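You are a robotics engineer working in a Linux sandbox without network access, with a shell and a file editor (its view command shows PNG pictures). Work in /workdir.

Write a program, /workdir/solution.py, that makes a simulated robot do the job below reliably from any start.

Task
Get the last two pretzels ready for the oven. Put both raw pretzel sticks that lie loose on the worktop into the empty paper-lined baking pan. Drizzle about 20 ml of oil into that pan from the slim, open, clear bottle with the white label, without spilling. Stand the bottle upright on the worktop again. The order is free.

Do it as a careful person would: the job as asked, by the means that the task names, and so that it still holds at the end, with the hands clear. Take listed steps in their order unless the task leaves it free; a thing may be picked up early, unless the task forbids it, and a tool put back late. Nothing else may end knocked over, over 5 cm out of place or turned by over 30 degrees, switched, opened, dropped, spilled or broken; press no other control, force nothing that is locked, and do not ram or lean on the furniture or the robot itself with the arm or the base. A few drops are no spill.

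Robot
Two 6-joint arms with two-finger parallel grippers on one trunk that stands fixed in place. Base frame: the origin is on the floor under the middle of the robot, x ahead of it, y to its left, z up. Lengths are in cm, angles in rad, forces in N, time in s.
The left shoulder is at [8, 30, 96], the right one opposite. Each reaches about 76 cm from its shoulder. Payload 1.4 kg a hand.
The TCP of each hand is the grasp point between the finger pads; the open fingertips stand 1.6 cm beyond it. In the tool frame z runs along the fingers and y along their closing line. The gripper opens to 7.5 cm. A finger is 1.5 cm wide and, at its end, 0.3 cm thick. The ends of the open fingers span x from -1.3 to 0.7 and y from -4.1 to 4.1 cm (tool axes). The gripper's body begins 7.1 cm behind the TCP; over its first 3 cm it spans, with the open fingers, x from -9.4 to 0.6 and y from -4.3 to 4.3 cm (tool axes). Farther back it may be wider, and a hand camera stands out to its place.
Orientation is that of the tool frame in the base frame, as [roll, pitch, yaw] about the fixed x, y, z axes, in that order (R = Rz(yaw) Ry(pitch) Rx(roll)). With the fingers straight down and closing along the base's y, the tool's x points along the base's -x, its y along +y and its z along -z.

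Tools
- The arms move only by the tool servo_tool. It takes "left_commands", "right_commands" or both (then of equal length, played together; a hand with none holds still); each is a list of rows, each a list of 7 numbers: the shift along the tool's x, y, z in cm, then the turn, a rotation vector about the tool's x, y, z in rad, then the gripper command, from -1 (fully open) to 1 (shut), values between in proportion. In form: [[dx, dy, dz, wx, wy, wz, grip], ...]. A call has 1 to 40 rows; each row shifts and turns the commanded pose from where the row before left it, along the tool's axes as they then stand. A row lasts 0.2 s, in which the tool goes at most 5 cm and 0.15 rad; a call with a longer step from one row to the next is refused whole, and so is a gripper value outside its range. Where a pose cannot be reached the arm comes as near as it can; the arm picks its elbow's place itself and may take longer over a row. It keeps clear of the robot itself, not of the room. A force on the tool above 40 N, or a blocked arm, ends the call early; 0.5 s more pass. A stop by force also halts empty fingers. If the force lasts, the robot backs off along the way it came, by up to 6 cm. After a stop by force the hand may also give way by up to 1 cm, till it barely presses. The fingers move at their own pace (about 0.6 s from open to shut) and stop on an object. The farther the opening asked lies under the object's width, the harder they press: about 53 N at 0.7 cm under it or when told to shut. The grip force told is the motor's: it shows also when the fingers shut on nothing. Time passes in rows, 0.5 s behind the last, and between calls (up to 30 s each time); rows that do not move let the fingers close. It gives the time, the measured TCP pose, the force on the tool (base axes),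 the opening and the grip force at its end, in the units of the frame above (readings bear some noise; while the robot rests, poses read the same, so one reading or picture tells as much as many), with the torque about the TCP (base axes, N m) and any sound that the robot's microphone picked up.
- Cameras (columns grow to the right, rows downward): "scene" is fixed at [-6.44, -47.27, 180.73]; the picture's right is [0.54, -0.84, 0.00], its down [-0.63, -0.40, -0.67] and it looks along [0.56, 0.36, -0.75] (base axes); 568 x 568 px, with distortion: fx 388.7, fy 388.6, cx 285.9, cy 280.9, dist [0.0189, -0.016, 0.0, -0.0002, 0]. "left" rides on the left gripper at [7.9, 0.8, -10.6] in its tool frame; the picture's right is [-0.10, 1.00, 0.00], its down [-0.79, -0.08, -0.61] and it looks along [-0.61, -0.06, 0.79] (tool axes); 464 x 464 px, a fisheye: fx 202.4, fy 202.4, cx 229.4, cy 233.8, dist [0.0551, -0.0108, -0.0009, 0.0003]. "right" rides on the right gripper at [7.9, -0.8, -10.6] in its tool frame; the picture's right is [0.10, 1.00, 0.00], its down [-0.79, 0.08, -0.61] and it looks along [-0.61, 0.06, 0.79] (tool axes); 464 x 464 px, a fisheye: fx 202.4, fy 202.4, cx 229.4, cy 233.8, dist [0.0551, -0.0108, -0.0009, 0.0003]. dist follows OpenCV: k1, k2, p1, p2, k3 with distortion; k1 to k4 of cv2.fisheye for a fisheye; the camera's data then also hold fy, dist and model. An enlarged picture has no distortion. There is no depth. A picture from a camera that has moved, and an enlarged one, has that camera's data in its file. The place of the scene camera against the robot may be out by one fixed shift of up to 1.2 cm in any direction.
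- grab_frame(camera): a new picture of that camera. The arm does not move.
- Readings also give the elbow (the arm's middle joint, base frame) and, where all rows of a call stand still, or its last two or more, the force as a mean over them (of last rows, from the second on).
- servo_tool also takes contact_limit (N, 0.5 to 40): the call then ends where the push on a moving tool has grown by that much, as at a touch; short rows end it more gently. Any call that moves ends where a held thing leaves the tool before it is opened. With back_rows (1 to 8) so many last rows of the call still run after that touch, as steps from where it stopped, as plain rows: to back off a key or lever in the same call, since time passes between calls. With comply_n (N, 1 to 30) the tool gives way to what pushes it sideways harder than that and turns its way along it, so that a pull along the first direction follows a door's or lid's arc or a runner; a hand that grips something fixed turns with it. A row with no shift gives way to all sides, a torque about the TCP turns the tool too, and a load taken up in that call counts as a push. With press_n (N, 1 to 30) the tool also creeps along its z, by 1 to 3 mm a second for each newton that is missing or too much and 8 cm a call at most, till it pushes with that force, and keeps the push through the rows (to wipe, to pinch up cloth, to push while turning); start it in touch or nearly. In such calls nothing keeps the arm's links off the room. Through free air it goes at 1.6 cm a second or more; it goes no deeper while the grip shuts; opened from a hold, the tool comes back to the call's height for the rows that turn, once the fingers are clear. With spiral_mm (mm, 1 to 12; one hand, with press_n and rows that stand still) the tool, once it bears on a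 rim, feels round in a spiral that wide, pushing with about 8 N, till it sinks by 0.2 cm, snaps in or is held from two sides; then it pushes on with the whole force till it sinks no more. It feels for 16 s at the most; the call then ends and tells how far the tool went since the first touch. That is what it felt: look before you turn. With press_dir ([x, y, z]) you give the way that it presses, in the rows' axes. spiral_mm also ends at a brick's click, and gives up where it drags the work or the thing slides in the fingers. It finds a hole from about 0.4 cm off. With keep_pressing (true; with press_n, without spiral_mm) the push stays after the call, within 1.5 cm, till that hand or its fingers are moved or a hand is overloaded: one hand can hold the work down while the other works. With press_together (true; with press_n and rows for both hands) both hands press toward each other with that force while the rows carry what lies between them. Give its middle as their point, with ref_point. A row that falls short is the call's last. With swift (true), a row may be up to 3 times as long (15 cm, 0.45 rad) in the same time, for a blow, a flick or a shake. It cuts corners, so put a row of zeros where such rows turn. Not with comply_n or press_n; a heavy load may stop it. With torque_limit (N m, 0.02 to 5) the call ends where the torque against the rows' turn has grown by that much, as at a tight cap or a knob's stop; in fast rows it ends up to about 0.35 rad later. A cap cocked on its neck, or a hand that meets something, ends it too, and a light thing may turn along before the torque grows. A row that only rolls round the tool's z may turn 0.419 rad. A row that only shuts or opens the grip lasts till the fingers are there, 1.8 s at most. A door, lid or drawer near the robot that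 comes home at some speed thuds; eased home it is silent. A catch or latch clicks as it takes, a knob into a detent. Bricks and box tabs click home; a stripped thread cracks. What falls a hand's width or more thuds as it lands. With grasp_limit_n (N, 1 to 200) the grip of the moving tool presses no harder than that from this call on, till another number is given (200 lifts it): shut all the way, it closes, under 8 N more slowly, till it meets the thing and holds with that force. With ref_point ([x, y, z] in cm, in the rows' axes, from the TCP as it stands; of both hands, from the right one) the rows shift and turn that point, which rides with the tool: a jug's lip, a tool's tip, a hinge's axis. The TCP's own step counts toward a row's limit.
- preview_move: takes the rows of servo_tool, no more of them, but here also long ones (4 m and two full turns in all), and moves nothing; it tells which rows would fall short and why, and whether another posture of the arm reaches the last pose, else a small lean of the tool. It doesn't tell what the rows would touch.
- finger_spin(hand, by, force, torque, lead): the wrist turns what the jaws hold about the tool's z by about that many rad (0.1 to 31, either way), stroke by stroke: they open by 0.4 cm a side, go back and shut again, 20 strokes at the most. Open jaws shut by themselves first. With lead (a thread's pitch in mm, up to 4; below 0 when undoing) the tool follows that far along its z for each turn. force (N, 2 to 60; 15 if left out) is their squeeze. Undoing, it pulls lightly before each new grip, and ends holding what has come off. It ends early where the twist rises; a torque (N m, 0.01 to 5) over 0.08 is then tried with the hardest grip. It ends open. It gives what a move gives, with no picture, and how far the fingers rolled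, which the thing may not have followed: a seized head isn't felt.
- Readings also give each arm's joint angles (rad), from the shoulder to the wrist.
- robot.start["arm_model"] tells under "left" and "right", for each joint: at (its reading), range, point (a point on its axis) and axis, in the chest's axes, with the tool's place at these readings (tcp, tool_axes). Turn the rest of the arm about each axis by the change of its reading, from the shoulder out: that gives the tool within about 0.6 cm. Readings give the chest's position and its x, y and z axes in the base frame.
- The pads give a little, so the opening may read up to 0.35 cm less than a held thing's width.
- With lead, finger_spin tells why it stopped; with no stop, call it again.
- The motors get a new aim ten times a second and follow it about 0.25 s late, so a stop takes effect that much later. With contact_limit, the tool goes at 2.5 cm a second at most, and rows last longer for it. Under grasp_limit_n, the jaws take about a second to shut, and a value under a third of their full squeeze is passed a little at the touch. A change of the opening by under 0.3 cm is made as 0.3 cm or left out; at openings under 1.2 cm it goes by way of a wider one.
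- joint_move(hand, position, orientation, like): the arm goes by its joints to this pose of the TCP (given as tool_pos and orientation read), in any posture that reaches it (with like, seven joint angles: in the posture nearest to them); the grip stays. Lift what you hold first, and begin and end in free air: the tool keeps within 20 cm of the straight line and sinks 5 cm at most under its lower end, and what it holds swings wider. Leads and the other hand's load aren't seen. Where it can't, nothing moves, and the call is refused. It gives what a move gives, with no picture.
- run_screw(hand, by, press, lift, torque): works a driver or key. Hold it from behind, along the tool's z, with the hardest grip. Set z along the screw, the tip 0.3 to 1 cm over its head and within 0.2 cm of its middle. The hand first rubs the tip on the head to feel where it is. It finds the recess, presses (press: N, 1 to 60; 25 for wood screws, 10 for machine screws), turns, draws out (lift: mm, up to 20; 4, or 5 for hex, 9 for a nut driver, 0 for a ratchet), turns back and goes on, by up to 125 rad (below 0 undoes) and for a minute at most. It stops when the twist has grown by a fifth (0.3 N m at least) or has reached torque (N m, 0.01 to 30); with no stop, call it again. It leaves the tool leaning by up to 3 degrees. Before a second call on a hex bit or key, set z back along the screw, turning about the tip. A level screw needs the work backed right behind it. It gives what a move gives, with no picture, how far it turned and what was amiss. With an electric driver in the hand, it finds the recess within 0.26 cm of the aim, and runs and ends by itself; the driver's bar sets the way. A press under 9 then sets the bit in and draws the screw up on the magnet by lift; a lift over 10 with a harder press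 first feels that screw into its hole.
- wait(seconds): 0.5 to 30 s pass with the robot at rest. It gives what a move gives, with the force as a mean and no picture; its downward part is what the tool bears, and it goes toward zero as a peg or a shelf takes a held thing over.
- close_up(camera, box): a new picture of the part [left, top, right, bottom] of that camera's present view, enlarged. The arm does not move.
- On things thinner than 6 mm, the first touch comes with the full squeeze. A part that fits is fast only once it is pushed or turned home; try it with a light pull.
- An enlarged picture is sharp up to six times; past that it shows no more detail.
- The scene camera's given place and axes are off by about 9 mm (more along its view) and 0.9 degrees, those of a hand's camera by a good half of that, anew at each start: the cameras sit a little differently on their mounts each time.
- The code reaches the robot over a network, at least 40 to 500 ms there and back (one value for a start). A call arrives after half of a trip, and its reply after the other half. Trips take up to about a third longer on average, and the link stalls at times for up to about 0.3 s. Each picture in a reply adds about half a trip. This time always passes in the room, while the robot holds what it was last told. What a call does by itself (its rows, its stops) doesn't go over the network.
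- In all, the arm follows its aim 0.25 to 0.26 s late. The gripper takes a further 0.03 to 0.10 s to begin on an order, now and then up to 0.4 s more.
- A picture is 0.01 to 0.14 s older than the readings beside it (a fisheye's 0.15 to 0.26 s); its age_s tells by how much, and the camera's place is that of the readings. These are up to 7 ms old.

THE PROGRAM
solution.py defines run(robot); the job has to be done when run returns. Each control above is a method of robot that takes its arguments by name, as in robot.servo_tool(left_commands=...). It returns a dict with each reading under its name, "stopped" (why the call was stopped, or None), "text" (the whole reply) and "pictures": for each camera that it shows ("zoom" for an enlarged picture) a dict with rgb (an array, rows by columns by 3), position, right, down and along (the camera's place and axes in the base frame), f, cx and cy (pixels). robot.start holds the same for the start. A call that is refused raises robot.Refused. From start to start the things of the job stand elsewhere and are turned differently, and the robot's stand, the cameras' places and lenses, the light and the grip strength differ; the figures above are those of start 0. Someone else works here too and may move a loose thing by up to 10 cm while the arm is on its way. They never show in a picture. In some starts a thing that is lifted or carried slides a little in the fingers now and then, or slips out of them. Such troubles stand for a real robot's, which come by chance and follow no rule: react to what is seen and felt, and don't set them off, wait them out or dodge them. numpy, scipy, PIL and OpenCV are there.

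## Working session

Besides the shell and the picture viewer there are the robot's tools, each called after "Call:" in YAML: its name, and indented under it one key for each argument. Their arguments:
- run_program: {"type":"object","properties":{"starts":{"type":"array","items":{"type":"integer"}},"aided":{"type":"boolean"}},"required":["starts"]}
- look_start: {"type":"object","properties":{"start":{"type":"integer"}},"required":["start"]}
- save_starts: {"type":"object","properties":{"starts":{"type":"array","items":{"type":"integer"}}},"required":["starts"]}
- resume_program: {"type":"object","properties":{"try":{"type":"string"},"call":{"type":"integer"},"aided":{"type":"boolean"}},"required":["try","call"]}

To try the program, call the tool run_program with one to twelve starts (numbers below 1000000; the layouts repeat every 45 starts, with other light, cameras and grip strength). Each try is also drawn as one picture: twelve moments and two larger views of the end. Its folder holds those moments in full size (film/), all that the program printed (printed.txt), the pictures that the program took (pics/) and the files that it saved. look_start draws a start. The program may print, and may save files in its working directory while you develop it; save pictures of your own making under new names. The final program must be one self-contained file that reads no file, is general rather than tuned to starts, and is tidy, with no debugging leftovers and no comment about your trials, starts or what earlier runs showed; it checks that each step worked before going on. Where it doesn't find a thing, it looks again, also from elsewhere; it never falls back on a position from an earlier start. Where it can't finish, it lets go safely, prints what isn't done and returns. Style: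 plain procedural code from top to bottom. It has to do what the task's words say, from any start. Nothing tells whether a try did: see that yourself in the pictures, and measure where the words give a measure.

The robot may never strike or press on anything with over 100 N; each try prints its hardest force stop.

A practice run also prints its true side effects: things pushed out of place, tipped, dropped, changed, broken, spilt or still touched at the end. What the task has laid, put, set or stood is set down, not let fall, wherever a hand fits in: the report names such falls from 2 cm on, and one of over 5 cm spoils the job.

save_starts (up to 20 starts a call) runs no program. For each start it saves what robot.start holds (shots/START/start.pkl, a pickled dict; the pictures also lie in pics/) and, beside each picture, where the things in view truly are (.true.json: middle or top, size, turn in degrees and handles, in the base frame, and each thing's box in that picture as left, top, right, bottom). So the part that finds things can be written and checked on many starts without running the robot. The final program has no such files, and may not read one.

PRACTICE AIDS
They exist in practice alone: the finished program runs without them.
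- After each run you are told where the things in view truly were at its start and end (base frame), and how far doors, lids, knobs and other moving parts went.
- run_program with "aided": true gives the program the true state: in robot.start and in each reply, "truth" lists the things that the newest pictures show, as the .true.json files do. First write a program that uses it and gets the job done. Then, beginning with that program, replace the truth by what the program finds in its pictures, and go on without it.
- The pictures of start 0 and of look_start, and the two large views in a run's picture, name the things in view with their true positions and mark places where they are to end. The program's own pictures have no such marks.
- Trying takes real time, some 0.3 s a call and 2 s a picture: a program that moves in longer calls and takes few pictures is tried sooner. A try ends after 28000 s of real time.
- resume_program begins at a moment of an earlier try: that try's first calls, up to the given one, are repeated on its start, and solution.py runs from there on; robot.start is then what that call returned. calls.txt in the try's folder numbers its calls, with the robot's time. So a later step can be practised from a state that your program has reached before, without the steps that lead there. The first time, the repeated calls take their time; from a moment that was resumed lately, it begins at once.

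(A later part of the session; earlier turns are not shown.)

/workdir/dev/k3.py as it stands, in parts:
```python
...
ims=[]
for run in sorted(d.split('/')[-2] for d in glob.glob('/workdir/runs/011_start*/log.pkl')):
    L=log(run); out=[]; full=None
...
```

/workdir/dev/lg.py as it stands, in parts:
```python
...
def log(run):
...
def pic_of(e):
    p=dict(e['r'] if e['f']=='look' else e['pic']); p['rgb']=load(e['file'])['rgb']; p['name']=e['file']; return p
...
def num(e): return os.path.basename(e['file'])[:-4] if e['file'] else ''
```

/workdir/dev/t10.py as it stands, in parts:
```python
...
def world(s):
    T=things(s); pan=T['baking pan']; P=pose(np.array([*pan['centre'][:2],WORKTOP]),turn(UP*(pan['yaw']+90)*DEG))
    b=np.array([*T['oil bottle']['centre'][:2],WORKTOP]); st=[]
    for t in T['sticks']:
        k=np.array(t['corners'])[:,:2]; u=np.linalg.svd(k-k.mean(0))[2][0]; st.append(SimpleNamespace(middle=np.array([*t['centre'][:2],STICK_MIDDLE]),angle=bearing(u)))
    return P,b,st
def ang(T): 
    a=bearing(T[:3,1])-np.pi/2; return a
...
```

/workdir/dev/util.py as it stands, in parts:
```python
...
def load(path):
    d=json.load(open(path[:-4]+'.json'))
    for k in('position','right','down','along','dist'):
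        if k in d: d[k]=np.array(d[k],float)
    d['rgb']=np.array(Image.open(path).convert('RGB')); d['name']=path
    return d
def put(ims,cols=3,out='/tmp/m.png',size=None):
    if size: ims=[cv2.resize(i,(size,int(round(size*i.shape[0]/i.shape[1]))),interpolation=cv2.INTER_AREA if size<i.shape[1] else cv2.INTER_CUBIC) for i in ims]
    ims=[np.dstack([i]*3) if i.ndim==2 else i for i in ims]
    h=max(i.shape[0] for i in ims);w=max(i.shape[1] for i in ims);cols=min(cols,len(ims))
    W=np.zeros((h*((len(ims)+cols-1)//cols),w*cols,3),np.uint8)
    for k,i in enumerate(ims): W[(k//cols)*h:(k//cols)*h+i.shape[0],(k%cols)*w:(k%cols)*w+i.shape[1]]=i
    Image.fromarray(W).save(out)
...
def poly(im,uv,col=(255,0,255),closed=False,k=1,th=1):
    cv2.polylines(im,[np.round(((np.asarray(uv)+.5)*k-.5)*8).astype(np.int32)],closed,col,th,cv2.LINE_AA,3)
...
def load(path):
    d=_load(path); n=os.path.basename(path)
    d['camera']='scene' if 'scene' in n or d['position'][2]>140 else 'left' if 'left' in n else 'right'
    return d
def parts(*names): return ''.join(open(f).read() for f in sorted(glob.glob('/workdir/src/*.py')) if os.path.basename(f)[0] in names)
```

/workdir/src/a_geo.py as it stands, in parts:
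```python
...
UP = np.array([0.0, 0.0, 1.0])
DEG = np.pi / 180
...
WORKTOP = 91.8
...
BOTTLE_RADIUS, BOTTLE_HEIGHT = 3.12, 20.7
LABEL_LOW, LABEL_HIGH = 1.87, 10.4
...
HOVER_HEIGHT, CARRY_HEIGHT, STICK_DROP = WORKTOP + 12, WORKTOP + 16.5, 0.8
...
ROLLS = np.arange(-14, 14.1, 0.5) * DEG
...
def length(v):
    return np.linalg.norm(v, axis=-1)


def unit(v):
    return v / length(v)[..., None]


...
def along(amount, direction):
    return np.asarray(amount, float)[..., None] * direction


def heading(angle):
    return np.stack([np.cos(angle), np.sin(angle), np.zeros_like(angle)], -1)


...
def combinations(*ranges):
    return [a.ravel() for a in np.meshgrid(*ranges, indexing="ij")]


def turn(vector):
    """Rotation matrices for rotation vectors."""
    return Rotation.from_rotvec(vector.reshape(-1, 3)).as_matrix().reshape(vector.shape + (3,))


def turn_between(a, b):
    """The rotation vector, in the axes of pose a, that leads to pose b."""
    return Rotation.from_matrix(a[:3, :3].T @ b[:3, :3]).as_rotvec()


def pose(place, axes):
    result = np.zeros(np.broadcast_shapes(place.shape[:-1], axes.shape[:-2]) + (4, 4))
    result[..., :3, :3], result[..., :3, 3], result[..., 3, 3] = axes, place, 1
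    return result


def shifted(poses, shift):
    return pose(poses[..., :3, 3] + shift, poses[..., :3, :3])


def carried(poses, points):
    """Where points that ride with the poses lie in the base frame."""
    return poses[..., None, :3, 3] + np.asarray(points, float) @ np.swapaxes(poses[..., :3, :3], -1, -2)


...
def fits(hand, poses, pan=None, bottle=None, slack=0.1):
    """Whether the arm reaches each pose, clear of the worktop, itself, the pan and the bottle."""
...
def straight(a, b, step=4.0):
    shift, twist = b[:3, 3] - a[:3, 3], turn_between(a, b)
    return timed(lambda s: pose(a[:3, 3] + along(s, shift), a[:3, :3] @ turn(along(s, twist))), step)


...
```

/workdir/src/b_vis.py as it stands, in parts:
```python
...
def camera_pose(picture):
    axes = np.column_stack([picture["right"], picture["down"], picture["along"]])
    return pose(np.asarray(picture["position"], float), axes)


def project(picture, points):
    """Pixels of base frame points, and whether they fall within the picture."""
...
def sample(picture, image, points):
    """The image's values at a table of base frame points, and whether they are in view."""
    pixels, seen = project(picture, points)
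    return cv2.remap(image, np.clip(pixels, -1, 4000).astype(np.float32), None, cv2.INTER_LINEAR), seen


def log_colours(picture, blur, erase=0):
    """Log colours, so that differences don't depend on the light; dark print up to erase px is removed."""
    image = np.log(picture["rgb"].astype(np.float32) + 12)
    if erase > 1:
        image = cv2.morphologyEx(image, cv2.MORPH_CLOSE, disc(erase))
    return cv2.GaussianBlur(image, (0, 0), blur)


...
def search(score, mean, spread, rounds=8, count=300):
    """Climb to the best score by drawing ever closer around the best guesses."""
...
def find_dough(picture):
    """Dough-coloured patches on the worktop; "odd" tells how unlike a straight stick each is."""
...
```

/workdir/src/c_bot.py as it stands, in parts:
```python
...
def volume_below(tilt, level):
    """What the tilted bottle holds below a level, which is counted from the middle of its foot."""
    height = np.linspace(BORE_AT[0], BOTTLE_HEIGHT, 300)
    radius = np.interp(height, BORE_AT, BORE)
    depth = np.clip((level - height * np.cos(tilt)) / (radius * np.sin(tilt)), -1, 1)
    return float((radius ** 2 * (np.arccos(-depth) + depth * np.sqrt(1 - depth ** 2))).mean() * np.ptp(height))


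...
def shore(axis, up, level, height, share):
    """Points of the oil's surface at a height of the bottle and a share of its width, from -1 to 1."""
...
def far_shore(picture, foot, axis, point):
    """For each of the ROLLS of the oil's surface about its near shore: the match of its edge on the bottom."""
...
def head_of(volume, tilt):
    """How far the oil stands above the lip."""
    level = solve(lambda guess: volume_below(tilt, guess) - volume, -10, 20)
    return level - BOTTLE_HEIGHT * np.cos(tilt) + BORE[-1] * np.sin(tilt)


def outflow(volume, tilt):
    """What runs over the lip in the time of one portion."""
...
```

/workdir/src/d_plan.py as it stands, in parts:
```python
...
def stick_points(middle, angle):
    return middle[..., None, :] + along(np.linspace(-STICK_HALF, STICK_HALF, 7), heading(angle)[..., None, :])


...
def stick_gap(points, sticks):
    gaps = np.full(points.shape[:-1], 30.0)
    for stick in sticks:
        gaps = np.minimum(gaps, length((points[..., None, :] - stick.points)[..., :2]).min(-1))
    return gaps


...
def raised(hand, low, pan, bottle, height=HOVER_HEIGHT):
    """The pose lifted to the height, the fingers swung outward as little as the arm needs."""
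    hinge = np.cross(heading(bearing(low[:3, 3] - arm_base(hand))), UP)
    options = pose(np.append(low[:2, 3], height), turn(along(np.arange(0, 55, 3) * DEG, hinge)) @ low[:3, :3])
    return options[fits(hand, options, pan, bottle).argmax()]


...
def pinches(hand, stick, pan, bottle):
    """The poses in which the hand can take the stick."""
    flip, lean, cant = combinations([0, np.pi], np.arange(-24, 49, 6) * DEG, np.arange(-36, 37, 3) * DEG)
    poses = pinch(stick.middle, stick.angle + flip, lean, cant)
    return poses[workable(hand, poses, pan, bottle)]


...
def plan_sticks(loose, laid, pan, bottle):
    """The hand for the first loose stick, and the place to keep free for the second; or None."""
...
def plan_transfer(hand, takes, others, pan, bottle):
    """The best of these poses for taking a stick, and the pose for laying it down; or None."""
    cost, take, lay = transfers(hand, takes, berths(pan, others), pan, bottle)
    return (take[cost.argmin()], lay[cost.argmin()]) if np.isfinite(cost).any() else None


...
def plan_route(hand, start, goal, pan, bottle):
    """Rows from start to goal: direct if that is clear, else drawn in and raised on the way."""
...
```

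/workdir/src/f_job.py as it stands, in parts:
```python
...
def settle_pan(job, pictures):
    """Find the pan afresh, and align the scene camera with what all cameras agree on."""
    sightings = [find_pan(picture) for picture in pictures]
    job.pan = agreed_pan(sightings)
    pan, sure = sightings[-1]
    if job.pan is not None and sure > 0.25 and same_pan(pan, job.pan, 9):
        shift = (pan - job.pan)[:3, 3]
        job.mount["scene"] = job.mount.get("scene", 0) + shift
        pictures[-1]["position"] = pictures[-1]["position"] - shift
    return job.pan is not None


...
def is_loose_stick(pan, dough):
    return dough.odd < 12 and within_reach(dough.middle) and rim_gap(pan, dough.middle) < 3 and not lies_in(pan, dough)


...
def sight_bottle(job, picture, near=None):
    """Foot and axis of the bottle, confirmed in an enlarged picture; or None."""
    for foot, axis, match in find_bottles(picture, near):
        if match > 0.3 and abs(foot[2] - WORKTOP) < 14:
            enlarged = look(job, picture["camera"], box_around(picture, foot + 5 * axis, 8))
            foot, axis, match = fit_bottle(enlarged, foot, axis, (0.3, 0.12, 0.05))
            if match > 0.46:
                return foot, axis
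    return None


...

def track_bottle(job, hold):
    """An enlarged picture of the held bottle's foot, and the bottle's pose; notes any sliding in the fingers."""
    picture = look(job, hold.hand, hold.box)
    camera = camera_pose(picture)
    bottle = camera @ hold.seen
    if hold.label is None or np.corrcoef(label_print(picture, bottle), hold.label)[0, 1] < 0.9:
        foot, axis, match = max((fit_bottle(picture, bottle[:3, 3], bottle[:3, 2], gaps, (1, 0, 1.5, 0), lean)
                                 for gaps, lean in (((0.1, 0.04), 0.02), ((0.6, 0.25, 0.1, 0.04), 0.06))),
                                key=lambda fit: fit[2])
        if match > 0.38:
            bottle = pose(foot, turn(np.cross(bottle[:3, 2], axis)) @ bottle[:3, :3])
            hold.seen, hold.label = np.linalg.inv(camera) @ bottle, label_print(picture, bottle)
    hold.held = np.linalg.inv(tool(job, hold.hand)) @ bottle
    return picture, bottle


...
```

```bash
cd /workdir && cat > dev/k8.py <<'E'
import sys; sys.path.insert(0,'/workdir/dev')
from t10 import *
exec(parts('e','f'))
for s in range(int(sys.argv[1]),45,2):
    P,b,st=world(s); laid=[]; out=''
    for n,k in enumerate(st):
        h,kept=plan_sticks(st[n:],laid,P,b); G,D=plan_transfer(h,pinches(h,k,P,b),laid+kept,P,b)
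        pts=stick_points(D[:3,3],ang(D)); gap=stick_gap(pts,laid).min()
        laid.append(SimpleNamespace(points=pts))
        A,B=raised(h,G,P,b,CARRY_HEIGHT),raised(h,D,P,b,CARRY_HEIGHT); ro=plan_route(h,A,B,P,b); way=np.concatenate([straight(G,A),ro,straight(B,shifted(D,.8*UP))])
        out+=' | %s sw%.0f,%.0f n%d z%.0f-%.0f g%.0f%s'%(h[0],length(turn_between(A,G))/DEG,length(turn_between(B,D))/DEG,len(ro),ro[:,2,3].min()-WORKTOP,ro[:,2,3].max()-WORKTOP,gap,'' if fits(h,way,P,b,.02).all() else ' BAD%d'%(~fits(h,way,P,b,.02)).sum())
    D=sorted(d.odd for d in find_dough(load(f'/workdir/shots/{s}/pics/000_scene.png')) if is_loose_stick(P,d))
    print(s,out,np.round(D[:3],1))
E
(OMP_NUM_THREADS=1 python3 dev/k8.py 0 > /tmp/o0 & OMP_NUM_THREADS=1 python3 dev/k8.py 1 > /tmp/o1; wait); sort -n /tmp/o0 /tmp/o1
```

```text
0  | r sw15,6 n25 z16-16 g30 | r sw12,6 n22 z16-17 g9 [1.6 2.5]
1  | l sw15,18 n14 z17-17 g30 | l sw15,15 n12 z16-16 g11 [1.  1.2]
2  | l sw15,15 n14 z16-17 g30 | l sw15,12 n13 z17-17 g9 [2.8 3.6]
3  | r sw15,9 n21 z16-16 g30 | l sw15,12 n13 z15-16 g8 [0.1 0.4]
4  | l sw15,15 n14 z16-18 g30 | l sw18,18 n11 z16-17 g8 [ 0.1  0.3 10.6]
5  | r sw15,3 n25 z16-16 g30 | r sw12,6 n19 z16-16 g8 [0.7 1. ]
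6  | l sw12,12 n14 z16-16 g30 | l sw15,12 n13 z15-16 g7 [0.2 0.4]
7  | r sw15,9 n25 z16-16 g30 | r sw15,9 n23 z16-16 g9 [0.8 1.6]
8  | r sw18,15 n13 z16-17 g30 | r sw15,15 n12 z16-17 g8 [0.3 0.4]
9  | l sw9,12 n15 z16-16 g30 | l sw15,9 n17 z16-16 g8 [0.4 0.4]
10  | r sw12,12 n21 z16-16 g30 | l sw18,9 n13 z16-17 g8 [0.1 0.1]
11  | l sw15,15 n12 z16-17 g30 | l sw15,15 n12 z16-17 g8 [0.1 0.5]
12  | l sw9,12 n16 z16-16 g30 | l sw15,15 n15 z15-16 g7 [0.7 0.9]
13  | l sw15,15 n14 z16-17 g30 | l sw15,12 n12 z17-17 g8 [ 0.1  0.3 11.6]
14  | r sw15,9 n26 z16-16 g30 | r sw12,3 n21 z16-17 g8 [0.2 0.3]
15  | l sw18,15 n13 z16-17 g30 | l sw15,15 n11 z16-17 g8 [0.1 0.2]
16  | l sw15,15 n14 z16-17 g30 | l sw15,12 n12 z17-17 g8 [1.3 1.4]
17  | l sw3,12 n13 z16-17 g30 | l sw15,12 n11 z15-16 g8 [0.8 1.2]
18  | r sw15,3 n25 z16-16 g30 | r sw12,6 n19 z16-16 g8 [0.4 0.9]
19  | l sw18,15 n15 z16-18 g30 | l sw18,15 n14 z16-17 g9 [1.3 1.4]
20  | l sw15,15 n17 z16-18 g30 | l sw15,15 n15 z16-17 g8 [0.4 0.5 7.7]
21  | r sw15,3 n24 z16-16 g30 | l sw15,12 n14 z15-16 g8 [0.2 1.1]
22  | l sw15,15 n17 z16-18 g30 | l sw18,12 n16 z16-16 g9 [2.3]
23  | r sw15,12 n22 z16-17 g30 | l sw15,9 n14 z15-17 g8 [0.1 0.2 9.2]
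24  | r sw15,9 n19 z16-16 g30 | l sw15,12 n13 z16-16 g8 [2.2 2.4]
25  | l sw15,15 n14 z16-17 g30 | l sw15,12 n12 z17-17 g8 [0.3 6.1]
26  | r sw15,9 n21 z16-16 g30 | l sw15,12 n13 z15-16 g8 [ 0.3  0.5 10.1]
27  | r sw15,3 n25 z16-16 g30 | r sw12,6 n19 z16-16 g8 [0.3 0.7]
28  | l sw15,15 n13 z16-17 g30 | l sw15,15 n11 z16-16 g8 [2.9 3.4]
29  | l sw12,12 n14 z16-16 g30 | l sw15,12 n13 z15-16 g7 [0.3 0.5]
30  | r sw15,0 n25 z16-17 g30 | r sw12,3 n20 z16-16 g10 [1.2 1.3]
31  | l sw15,15 n14 z16-17 g30 | l sw15,12 n13 z16-17 g9 [0.1 7.3]
32  | r sw15,6 n19 z16-16 g30 | l sw15,15 n14 z15-16 g8 [0.2 0.5]
33  | l sw9,9 n17 z16-16 g30 | l sw15,12 n16 z15-16 g8 [0.3 0.4]
34  | l sw6,12 n16 z15-16 g30 | l sw15,12 n15 z16-17 g8 [0.8 1.1]
35  | l sw15,15 n14 z16-17 g30 | l sw15,12 n12 z17-17 g8 [0.1 0.2]
36  | l sw6,12 n18 z15-16 g30 | l sw15,12 n17 z16-16 g8 [0.2 0.4]
37  | r sw15,12 n19 z16-16 g30 | l sw15,9 n13 z15-16 g8 [0.3 0.4]
38  | l sw15,15 n14 z17-17 g30 | l sw15,12 n13 z16-17 g8 [0.1 0.4]
39  | r sw12,9 n20 z16-16 g30 | l sw12,12 n16 z16-16 g8 [0.3 0.9 7.4]
40  | l sw15,15 n14 z16-17 g30 | l sw18,18 n11 z16-17 g8 [0.1 0.2 8.1]
41  | l sw15,15 n14 z16-17 g30 | l sw15,12 n12 z17-17 g8 [0.  0.2]
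42  | r sw15,0 n24 z16-16 g30 | r sw12,12 n21 z16-16 g9 [0.4 0.4]
43  | r sw12,0 n25 z16-16 g30 | r sw15,0 n20 z16-17 g8 [0.1 0.2]
44  | l sw15,15 n14 z16-17 g30 | l sw15,12 n12 z17-17 g8 [0.4 0.5]
```

```bash
cd /workdir/dev && cat > k9.py <<'E'
from lg import *
G=pickle.load(open('/tmp/g11.pkl','rb')); import itertools
out=[]
for (run,grasp,side),gs in itertools.groupby(G,key=lambda g:(g['run'],g['grasp'],g['side'])):
    gs=list(gs)
    if run=='64': continue
    d=np.array([g['true']['tilt']-np.arccos(g['axis'][2])/DEG for g in gs if g['true']]); 
    ok=[g for g in gs if g['old'][1]>0.42]
    roll=ROLLS[sum(far_shore(g['pic'],g['foot'],g['axis'],g['old'][0]) for g in ok).argmax()]
    s=''
    for g in ok:
        tilt=np.arccos(g['axis'][2])+d.mean()*DEG
        hinge=unit(np.cross(UP,g['axis'])); up=turn(roll*g['axis'])@turn(-d.mean()*DEG*hinge)@UP
        V=volume_below(tilt,g['old'][0]@up); rise=(g['old'][0]-g['axis']*1.0)@unit(up-g['axis']*(up@g['axis']))
        s+=' %d:%.0f/%.1f(%.1f q%d)'%(g['portion'],tilt/DEG,V,rise,g['old'][1]*10); g['V']=V
    print(run,side,'d %.1f sd %.1f roll %.1f'%(d.mean(),d.std(),roll/DEG),s)
    P=[e for e in log('011_start'+run) if e['f']=='pour_portion']
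    for n in sorted({g['portion'] for g in ok})[1:]:
        a=[g['V'] for g in ok if g['portion']==n-1]; b=[g['V'] for g in ok if g['portion']==n]
        if a and b: out.append((int(run),a[-1],b[0],P[n-1]['a'][2]/DEG+d.mean()))
pickle.dump(out,open('/tmp/flow.pkl','wb'))
for r,a,b,t in out: print('%d V %.1f tilt %.1f head %.2f got %.1f model %.1f'%(r,a,t,head_of(a,t*DEG),a-b,outflow(a,t*DEG)))
E
OMP_NUM_THREADS=1 python3 k9.py
```

```text
45 1 d -0.7 sd 0.2 roll -2.5  0:66/93.1(1.0 q8) 0:73/93.6(0.4 q8) 0:79/93.7(-0.1 q8) 0:69/92.3(0.7 q9) 1:69/87.6(0.6 q9) 2:69/78.1(0.5 q9) 3:70/73.6(0.3 q9)
46 1 d 0.2 sd 0.3 roll 1.5  0:67/98.9(1.0 q5) 0:74/100.0(0.5 q5) 0:80/101.0(-0.1 q7) 0:80/101.4(-0.1 q7) 1:82/92.6(-0.4 q7) 2:82/88.1(-0.4 q7) 3:82/80.7(-0.6 q7)
48 1 d 5.4 sd 0.3 roll -3.5  0:72/97.2(0.6 q8) 0:79/98.5(-0.1 q8) 0:75/96.4(0.3 q8)
48 -1 d -2.7 sd 0.2 roll 4.5  1:64/36.7(-0.4 q8) 1:71/38.0(-0.6 q8) 1:77/39.2(-0.9 q7) 1:67/36.9(-0.5 q8) 2:67/37.3(-0.5 q8) 3:66/37.3(-0.5 q8) 4:67/34.6(-0.6 q8) 5:67/29.1(-0.8 q8) 6:66/25.0(-0.9 q8) 7:67/22.2(-1.0 q6)
49 1 d 2.5 sd 0.1 roll 1.0  0:69/93.5(0.7 q4) 0:76/91.5(0.2 q6) 0:83/91.1(-0.5 q8) 0:78/91.3(-0.1 q6) 1:78/55.7(-0.6 q7)
50 1 d 1.0 sd 0.3 roll -10.0  0:68/102.1(1.0 q9) 0:75/107.4(0.5 q7) 0:81/107.2(-0.1 q6) 0:71/100.0(0.7 q8) 1:71/80.0(0.3 q6)
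51 1 d -4.8 sd 0.3 roll -2.0  0:62/91.0(1.2 q8) 0:69/95.1(0.8 q9) 0:75/99.7(0.3 q8) 0:65/92.9(1.0 q8) 1:65/92.8(1.0 q7) 2:65/92.6(1.0 q7) 3:65/92.9(1.0 q7) 4:65/93.0(1.0 q7) 5:65/90.8(1.0 q8) 6:65/79.0(0.7 q7) 7:64/75.0(0.7 q7)
52 1 d -3.2 sd 0.8 roll 0.0  0:64/86.8(1.0 q7) 0:72/73.5(0.1 q7) 0:77/71.5(-0.3 q6) 0:66/74.0(0.5 q7) 1:66/73.9(0.5 q6) 2:66/73.7(0.5 q6) 3:67/67.4(0.4 q7) 4:67/58.4(0.1 q7) 5:66/58.2(0.1 q6) 6:67/56.3(0.1 q7)
53 1 d 0.1 sd 0.5 roll -1.0  0:67/92.0(0.8 q8) 0:74/94.6(0.4 q8) 0:81/97.4(-0.2 q7) 0:70/92.3(0.7 q8) 1:69/89.1(0.6 q8) 2:70/71.5(0.2 q8)
54 1 d -0.7 sd 0.2 roll -5.5  0:66/99.3(1.1 q8) 0:73/102.1(0.6 q7) 0:79/106.4(0.1 q6) 0:69/98.7(0.8 q4) 1:69/98.4(0.8 q5) 2:69/90.6(0.7 q7) 3:69/83.2(0.6 q7) 4:69/81.8(0.5 q7) 5:69/80.1(0.5 q7)
45 V 92.3 tilt 93.5 head 0.47 got 4.8 model 1.1
45 V 87.6 tilt 94.6 head 0.64 got 9.4 model 3.9
45 V 78.1 tilt 94.2 head 0.46 got 4.5 model 1.0
46 V 101.4 tilt 94.1 head 0.70 got 8.8 model 5.2
46 V 92.6 tilt 94.4 head 0.66 got 4.5 model 4.3
46 V 88.1 tilt 94.9 head 0.70 got 7.4 model 5.1
48 V 36.9 tilt 95.1 head 0.11 got -0.4 model 0.0
48 V 37.3 tilt 96.9 head 0.43 got 0.0 model 0.7
48 V 37.3 tilt 98.6 head 0.72 got 2.7 model 5.3
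48 V 34.6 tilt 100.6 head 0.96 got 5.5 model 11.1
48 V 29.1 tilt 101.2 head 0.93 got 4.0 model 10.0
48 V 25.0 tilt 101.1 head 0.83 got 2.8 model 7.2
49 V 91.3 tilt 97.8 head 1.29 got 35.7 model 27.3
50 V 100.0 tilt 95.3 head 0.92 got 20.0 model 12.0
51 V 92.9 tilt 88.5 head -0.59 got 0.1 model 0.0
51 V 92.8 tilt 89.9 head -0.27 got 0.3 model 0.0
51 V 92.6 tilt 91.4 head 0.04 got -0.4 model 0.0
51 V 92.9 tilt 92.8 head 0.34 got -0.0 model 0.1
51 V 93.0 tilt 94.2 head 0.62 got 2.2 model 3.5
51 V 90.8 tilt 95.7 head 0.90 got 11.8 model 11.0
51 V 79.0 tilt 94.6 head 0.54 got 4.0 model 2.1
52 V 74.0 tilt 91.6 head -0.14 got 0.0 model 0.0
52 V 73.9 tilt 93.1 head 0.19 got 0.2 model 0.0
52 V 73.7 tilt 94.6 head 0.48 got 6.3 model 1.2
52 V 67.4 tilt 95.2 head 0.53 got 9.0 model 1.9
52 V 58.4 tilt 94.2 head 0.22 got 0.1 model 0.0
52 V 58.2 tilt 95.1 head 0.39 got 2.0 model 0.3
53 V 92.3 tilt 94.6 head 0.69 got 3.2 model 5.0
53 V 89.1 tilt 96.2 head 0.96 got 17.6 model 13.3
54 V 98.7 tilt 93.2 head 0.48 got 0.3 model 1.2
54 V 98.4 tilt 94.6 head 0.75 got 7.8 model 6.6
54 V 90.6 tilt 95.0 head 0.75 got 7.4 model 6.4
54 V 83.2 tilt 94.8 head 0.62 got 1.4 model 3.5
54 V 81.8 tilt 95.1 head 0.67 got 1.6 model 4.4
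```

```bash
cd /workdir/dev && cat > /tmp/a.py <<'E'
import sys; sys.path.insert(0,'/workdir/dev')
from lg import *
for run in sorted(d.split('/')[-2] for d in glob.glob('/workdir/runs/011_start*/log.pkl')):
    L=log(run); Q=[]; o=''
    for e in L:
        if e['f']=='fit_bottle' and e['by'][-1]=='track_bottle': Q.append(round(e['r'][2],2))
        if e['f']=='track_bottle':
            h=e['a'][1]
            if Q: o+='\n  %s %s %s %s ax %s'%(e['by'][-1][:6],num(e)[:3],Q,np.round(h.seen[:3,3],2).tolist(),np.round(h.seen[:3,2]/DEG,1).tolist())
            Q=[]
    print(run,o)
G=[g for g in pickle.load(open('/tmp/g11.pkl','rb')) if g['run']=='52'][:4]
ims=[]
for g in G:
    im=g['pic']['rgb'].copy(); p=g['pic']; foot,axis=g['foot'],g['axis']; near=np.sign((p['position']-foot)@np.cross(axis,UP))
    poly(im,project(p,foot+shore(axis,UP,g['old'][0][2],np.linspace(.45,1.55,5),near))[0])
    u=unit(np.cross(axis,UP)); v=np.cross(axis,u); a=np.linspace(0,6.3,60)
    poly(im,project(p,foot+LABEL_LOW*axis+3.12*(along(np.cos(a),u)+along(np.sin(a),v)))[0],(0,255,0))
    ims.append(im)
put(ims,4)
E
OMP_NUM_THREADS=1 python3 /tmp/a.py
```

```text
011_start45 
  take_b 168 [0.64, 0.66] [0.92, -7.07, 12.15] ax [-4.6, 55.0, 15.2]
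011_start46 
  take_b 130 [0.64, 0.63] [0.54, -7.33, 10.81] ax [-5.6, 54.0, 18.3]
011_start48 
  take_b 113 [0.63, 0.61] [0.7, -7.58, 11.33] ax [-5.9, 54.5, 16.8]
  carry_ 118 [0.7, 0.74] [0.74, -7.85, 11.22] ax [-5.8, 53.2, 20.5]
  read_g 188 [0.53, 0.54] [0.73, -7.95, 11.43] ax [-5.9, 52.8, 21.4]
  carry_ 222 [0.48, 0.49] [0.77, -8.42, 10.78] ax [-5.7, 51.5, 24.4]
011_start49 
  take_b 121 [0.6, 0.59] [0.79, -7.67, 11.46] ax [-4.3, 54.2, 18.2]
  carry_ 150 [0.48, 0.5] [1.6, -6.74, 8.77] ax [-7.2, 53.4, 19.5]
  carry_ 152 [0.46, 0.5] [0.97, -8.32, 11.98] ax [-5.9, 55.6, 12.5]
011_start50 
  take_b 156 [0.71, 0.72] [0.73, -7.35, 10.96] ax [-5.0, 54.9, 15.7]
  read_g 172 [0.52, 0.5] [0.69, -7.36, 11.06] ax [-4.4, 55.2, 14.8]
  carry_ 185 [0.7, 0.72] [0.74, -7.36, 10.81] ax [-5.1, 54.4, 17.3]
011_start51 
  take_b 105 [0.61, 0.6] [0.6, -7.32, 11.85] ax [-5.3, 54.3, 17.4]
  read_g 174 [0.53, 0.53] [0.6, -7.28, 11.92] ax [-5.6, 54.6, 16.4]
011_start52 
  take_b 105 [0.64, 0.65] [0.76, -7.06, 10.63] ax [-5.5, 54.4, 17.2]
  read_g 118 [0.56, 0.59] [0.18, -6.5, 9.61] ax [-2.9, 54.8, 16.4]
  carry_ 169 [0.66, 0.48] [0.68, -6.94, 10.61] ax [-5.1, 55.0, 15.4]
011_start53 
  take_b 101 [0.62, 0.62] [1.25, -7.05, 9.62] ax [-5.5, 54.5, 16.8]
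  read_g 111 [0.64, 0.64] [1.22, -7.02, 9.52] ax [-5.0, 54.4, 17.3]
  read_g 136 [0.64, 0.64] [1.21, -6.72, 9.69] ax [-5.2, 54.4, 17.3]
  carry_ 139 [0.71, 0.68] [1.26, -6.74, 9.7] ax [-5.7, 54.2, 17.6]
011_start54 
  take_b 100 [0.63, 0.63] [1.07, -8.1, 10.32] ax [-5.4, 54.6, 16.4]
011_start64 
  take_b 124 [0.72, 0.75] [1.45, -8.82, 8.01] ax [-5.6, 49.6, 28.1]
  carry_ 128 [0.31, 0.47] [1.38, -9.2, 2.34] ax [-16.7, 46.9, 28.3]
  take_b 162 [0.74, 0.75] [1.5, -8.81, 7.84] ax [-5.9, 48.6, 29.7]
  carry_ 167 [0.7, 0.7] [1.55, -9.18, 7.96] ax [-5.7, 49.2, 28.8]
  read_g 179 [0.71, 0.71] [1.46, -9.12, 7.73] ax [-5.1, 48.5, 30.1]
  read_g 187 [0.71, 0.72] [1.41, -9.59, 8.42] ax [-4.4, 49.6, 28.3]
  read_g 200 [0.68, 0.7] [1.46, -10.0, 9.15] ax [-4.9, 51.3, 25.1]
  carry_ 213 [0.76, 0.76] [1.54, -9.99, 9.22] ax [-5.5, 51.4, 24.7]
  read_g 224 [0.7, 0.7] [1.47, -10.02, 9.22] ax [-4.9, 51.4, 24.9]
  read_g 233 [0.71, 0.7] [1.45, -9.89, 9.17] ax [-4.6, 51.5, 24.7]
```

View /tmp/m.png

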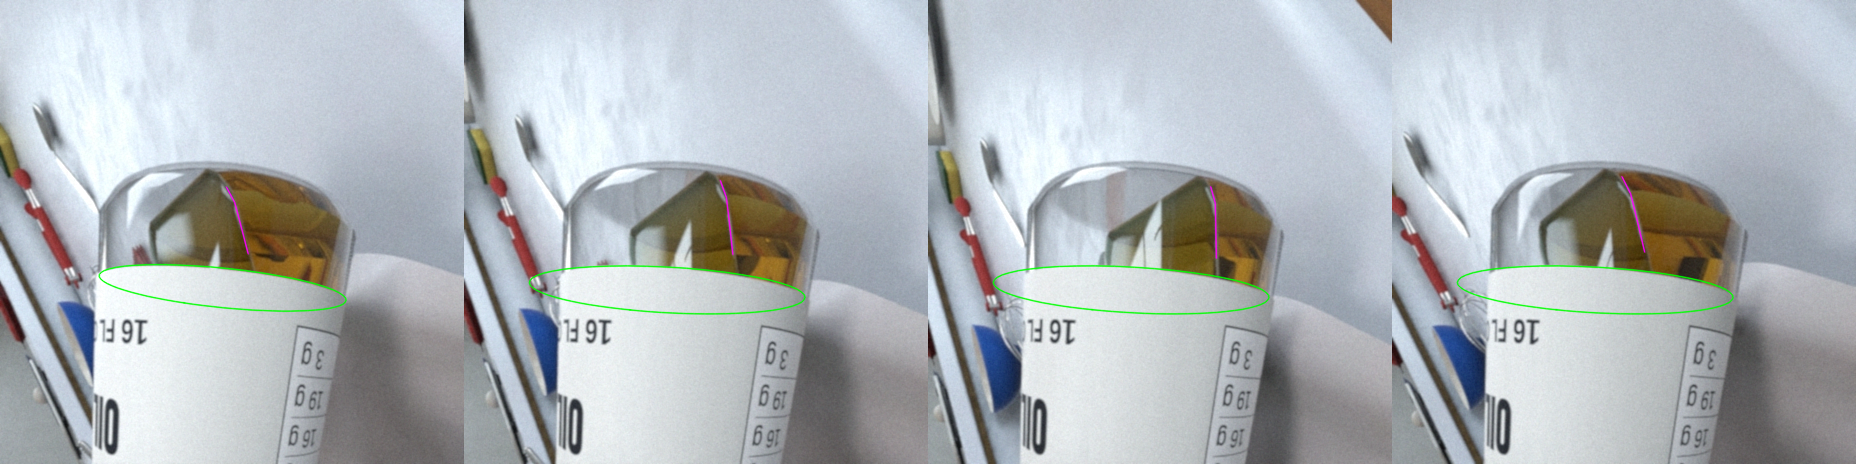

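```bash
cd /workdir/dev && cat > /tmp/a.py <<'E'
import sys; sys.path.insert(0,'/workdir/dev')
from lg import *
S=set()
for run in sorted(d.split('/')[-2] for d in glob.glob('/workdir/runs/01*/log.pkl')):
    for e in pickle.load(open(f'/workdir/runs/{run}/log.pkl','rb')):
        if e['f']=='order' and e['a'][0]=='close_up' and e['k']['camera']!='scene':
            b=e['k']['box']; z=e['r']['pictures']['zoom']
            S.add((round(max(np.hypot(x-231,y-232) for x in b[::2] for y in b[1::2])),tuple(b),round(z['f']),round(z['cx']),round(z['cy'])))
for s in sorted(S)[-14:]: print(s)
E
OMP_NUM_THREADS=1 python3 /tmp/a.py
cat > k10.py <<'E'
from lg import *
import time
def label_detail(picture, blur):
    image = log_colours(picture, blur)[..., 2]
    return np.tanh((image - cv2.GaussianBlur(image, (0, 0), 3 * blur)) / 0.25)

def label_print(picture, detail, bottles):
    around, height = combinations(np.pi + np.linspace(-0.9, 0.9, 45), LABEL_LOW + np.linspace(-0.05, 3.3, 40))
    values = sample(picture, detail, carried(bottles, BOTTLE_RADIUS * heading(around) + along(height, UP)))[0]
    return unit(values - values.mean(1, keepdims=True))

def follow_label(picture, bottle, first_picture, first_bottle):
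    pivot = pose(3.5 * UP, np.eye(3))
    def moved(g):
        return bottle @ pivot @ pose(g[:, :3] * [1, 0, 1], turn(g[:, [1, 3, 1]] * [0, 1, 1])) @ np.linalg.inv(pivot)
    def score(g):
        return label_print(picture, detail, moved(g)) @ wanted - 0.05 * ((g / spread) ** 2).sum(1) / 4
    spread=np.array([0.5, 0.06, 0.5, 0.06])
    guess = np.zeros(4)
    for blur, share in ((8, 1), (3, 0.35), (1.2, 0.1)):
        detail = label_detail(picture, blur)
        wanted = label_print(first_picture, label_detail(first_picture, blur), first_bottle[None])[0]
        guess, match = search(score, guess, share * spread, 5, 120)
    return moved(guess[None])[0], guess, match, score(np.zeros((1, 4)))[0]
if __name__=='__main__':
  for run in sys.argv[1:]:
    L=log('011_start'+run); ref=None; print(run)
    for e in L:
        if e['f']=='look': last=e
        if e['f']=='track_bottle':
            p=pic_of(last); cam=camera_pose(p)
            if e['by'][-1]=='take_bottle': ref=(p,e['r'][1]); seen=np.linalg.inv(cam)@e['r'][1]; continue
            t=time.time(); B,g,m,m0=follow_label(p,cam@seen,*ref)
            if m>m0+0.03: seen=np.linalg.inv(cam)@B
            print('  ',num(last)[:3],e['by'][-1][:5],'%.2f>%.2f'%(m0,m),'x%.2f z%.2f pitch%.1f spin%.1f'%(g[0],g[2],g[3]/DEG,g[1]/DEG),'*' if m>m0+.03 else '',end=';' )
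    print(' %.2fs'%(time.time()-t))
E
(OMP_NUM_THREADS=1 python3 k10.py 48 49 50 > /tmp/o0 & OMP_NUM_THREADS=1 python3 k10.py 52 53 45 > /tmp/o1; wait); cat /tmp/o0 /tmp/o1
```

```text
(242, (125, 29, 362, 267), 155, 132, 332)
(243, (134, 32, 369, 267), 160, 120, 344)
(244, (40, 80, 117, 158), 271, 580, 580)
(244, (166, 0, 306, 139), 108, 232, 232)
(244, (386, 160, 464, 238), 213, 7, 456)
(245, (0, 149, 77, 226), 221, 474, 474)
(246, (0, 147, 77, 224), 222, 477, 477)
(249, (29, 86, 106, 163), 267, 573, 573)
(251, (12, 109, 90, 187), 248, 532, 532)
(252, (70, 38, 149, 117), 276, 591, 591)
(254, (0, 127, 77, 205), 235, 504, 504)
(256, (169, 0, 339, 170), 108, 232, 232)
(257, (170, 0, 341, 171), 108, 232, 232)
(266, (15, 76, 93, 154), 279, 597, 597)
48
   116 carry 1.00>1.00 x-0.01 z0.00 pitch-0.0 spin0.0 ;   118 carry 0.01>0.92 x0.20 z-0.22 pitch2.1 spin6.9 *;   123 read_ 0.95>0.96 x0.01 z0.01 pitch-0.2 spin0.1 ;   127 read_ 0.94>0.94 x0.01 z0.02 pitch-0.3 spin0.1 ;   130 read_ 0.93>0.94 x0.02 z0.01 pitch-0.1 spin0.1 ;   133 read_ 0.94>0.95 x0.02 z0.02 pitch-0.4 spin0.1 ;   140 read_ 0.94>0.95 x0.02 z0.03 pitch-0.4 spin0.1 ;   142 read_ 0.94>0.95 x0.02 z0.03 pitch-0.5 spin0.1 ;   145 read_ 0.93>0.94 x0.03 z0.02 pitch-0.3 spin0.1 ;   148 read_ 0.92>0.93 x0.01 z0.03 pitch-0.4 spin0.1 ;   152 carry 0.95>0.96 x0.00 z-0.02 pitch0.4 spin0.1 ;   157 read_ 0.94>0.95 x0.03 z0.03 pitch-0.4 spin0.1 ;   160 read_ 0.93>0.94 x0.02 z0.04 pitch-0.6 spin0.1 ;   164 read_ 0.92>0.93 x0.01 z0.02 pitch-0.3 spin0.1 ;   167 carry 0.94>0.95 x0.01 z-0.03 pitch0.6 spin0.1 ;   172 read_ 0.94>0.95 x0.02 z-0.01 pitch0.3 spin0.1 ;   175 read_ 0.93>0.95 x0.01 z0.01 pitch-0.0 spin0.1 ;   179 read_ 0.93>0.95 x0.02 z0.01 pitch0.1 spin0.2 ;   182 read_ 0.93>0.95 x0.02 z0.00 pitch0.2 spin0.2 ;   188 read_ 0.24>0.86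 x0.25 z-0.04 pitch1.0 spin6.9 *;   194 read_ 0.91>0.91 x0.01 z0.01 pitch-0.2 spin0.1 ;   200 read_ 0.90>0.91 x-0.00 z0.02 pitch-0.3 spin0.0 ;   206 read_ 0.90>0.91 x0.01 z0.02 pitch-0.3 spin0.1 ;   212 read_ 0.89>0.91 x0.00 z0.03 pitch-0.4 spin0.1 ;   218 read_ 0.88>0.90 x0.01 z0.03 pitch-0.4 spin0.1 ;   222 carry -0.21>0.80 x-0.11 z0.06 pitch0.8 spin2.9 *;   224 carry 0.81>0.81 x0.01 z-0.00 pitch0.0 spin0.1 ; 0.91s
49
   123 carry 0.98>0.98 x0.00 z-0.01 pitch0.1 spin0.0 ;   125 carry 0.99>0.99 x0.00 z0.00 pitch-0.1 spin-0.0 ;   130 read_ 0.98>0.98 x0.01 z0.00 pitch-0.0 spin-0.0 ;   134 read_ 0.98>0.98 x0.01 z-0.00 pitch0.1 spin-0.0 ;   137 read_ 0.98>0.98 x0.01 z-0.00 pitch0.0 spin-0.1 ;   140 read_ 0.98>0.98 x0.01 z-0.00 pitch0.0 spin-0.1 ;   146 read_ 0.97>0.98 x0.01 z0.00 pitch-0.1 spin-0.1 ;   150 carry -0.03>0.92 x0.47 z-0.62 pitch-2.9 spin-1.5 *;   152 carry 0.96>0.96 x0.01 z0.00 pitch-0.1 spin-0.0 ; 0.67s
50
   158 carry 0.98>0.98 x-0.00 z0.02 pitch-0.3 spin0.0 ;   160 carry 0.98>0.98 x0.00 z0.02 pitch-0.3 spin0.0 ;   165 read_ 0.94>0.94 x-0.00 z0.02 pitch-0.5 spin0.0 ;   168 read_ 0.93>0.93 x-0.01 z0.04 pitch-0.7 spin0.0 ;   172 read_ 0.91>0.91 x0.00 z0.04 pitch-0.7 spin0.0 ;   175 read_ 0.93>0.90 x-0.03 z0.09 pitch-1.9 spin0.1 ;   181 read_ 0.92>0.89 x-0.05 z0.10 pitch-2.0 spin0.2 ;   185 carry 0.98>0.98 x-0.00 z0.01 pitch-0.1 spin0.1 ;   187 carry 0.98>0.99 x-0.00 z0.02 pitch-0.2 spin0.1 ; 0.62s
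52
   107 carry 0.99>0.99 x-0.01 z-0.00 pitch0.1 spin0.0 ;   109 carry 0.98>0.98 x-0.01 z-0.01 pitch0.2 spin0.0 ;   114 read_ 0.95>0.95 x0.00 z0.01 pitch-0.2 spin0.0 ;   118 read_ 0.90>0.90 x0.01 z0.01 pitch-0.1 spin-0.0 ;   121 read_ 0.87>0.87 x0.01 z0.01 pitch-0.3 spin-0.0 ;   125 read_ 0.91>0.91 x0.00 z-0.01 pitch0.2 spin-0.0 ;   132 read_ 0.91>0.91 x0.01 z0.02 pitch-0.4 spin-0.0 ;   139 read_ 0.91>0.91 x0.00 z0.00 pitch-0.1 spin-0.1 ;   146 read_ 0.92>0.92 x0.00 z0.01 pitch-0.1 spin-0.1 ;   153 read_ 0.91>0.91 x-0.00 z-0.03 pitch0.9 spin-0.1 ;   159 read_ 0.91>0.42 x-0.40 z0.07 pitch0.3 spin-1.9 ;   165 read_ 0.91>0.91 x0.02 z0.02 pitch-0.5 spin-0.2 ;   169 carry 0.98>0.98 x0.00 z-0.00 pitch0.2 spin-0.1 ;   171 carry 0.99>0.99 x0.00 z-0.00 pitch0.2 spin-0.1 ; 0.60s
53
   103 carry 0.99>0.99 x-0.00 z-0.00 pitch0.0 spin-0.0 ;   106 carry 0.99>0.99 x-0.01 z-0.01 pitch0.2 spin-0.0 ;   111 read_ 0.93>0.94 x-0.00 z-0.01 pitch0.2 spin-0.1 ;   115 read_ 0.92>0.92 x-0.00 z-0.00 pitch0.1 spin-0.1 ;   118 read_ 0.91>0.91 x-0.01 z-0.00 pitch0.2 spin-0.1 ;   122 read_ 0.92>0.93 x0.00 z0.00 pitch0.1 spin-0.0 ;   129 read_ 0.92>0.92 x0.00 z0.00 pitch0.1 spin-0.1 ;   136 read_ 0.05>0.91 x0.05 z0.29 pitch1.6 spin-1.6 *;   139 carry 0.98>0.99 x-0.00 z-0.00 pitch0.1 spin0.0 ;   142 carry 0.98>0.98 x-0.00 z-0.01 pitch0.1 spin-0.0 ; 0.74s
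45
   170 carry 1.00>1.00 x0.00 z0.00 pitch-0.0 spin-0.0 ;   172 carry 0.99>0.99 x-0.00 z-0.00 pitch-0.0 spin-0.0 ;   177 read_ 0.98>0.98 x0.00 z0.01 pitch-0.2 spin-0.0 ;   180 read_ 0.98>0.98 x0.00 z0.00 pitch-0.0 spin-0.0 ;   184 read_ 0.98>0.98 x0.00 z0.00 pitch-0.1 spin-0.0 ;   187 read_ 0.98>0.99 x0.00 z0.00 pitch-0.1 spin-0.1 ;   193 read_ 0.98>0.98 x0.01 z0.01 pitch-0.1 spin-0.0 ;   199 read_ 0.98>0.98 x0.01 z0.00 pitch0.0 spin0.0 ;   205 read_ 0.97>0.98 x0.01 z0.01 pitch-0.2 spin-0.0 ;   209 carry 0.99>0.99 x0.01 z0.01 pitch-0.0 spin-0.0 ;   211 carry 0.98>0.99 x0.01 z0.01 pitch-0.1 spin-0.0 ; 0.64s
```

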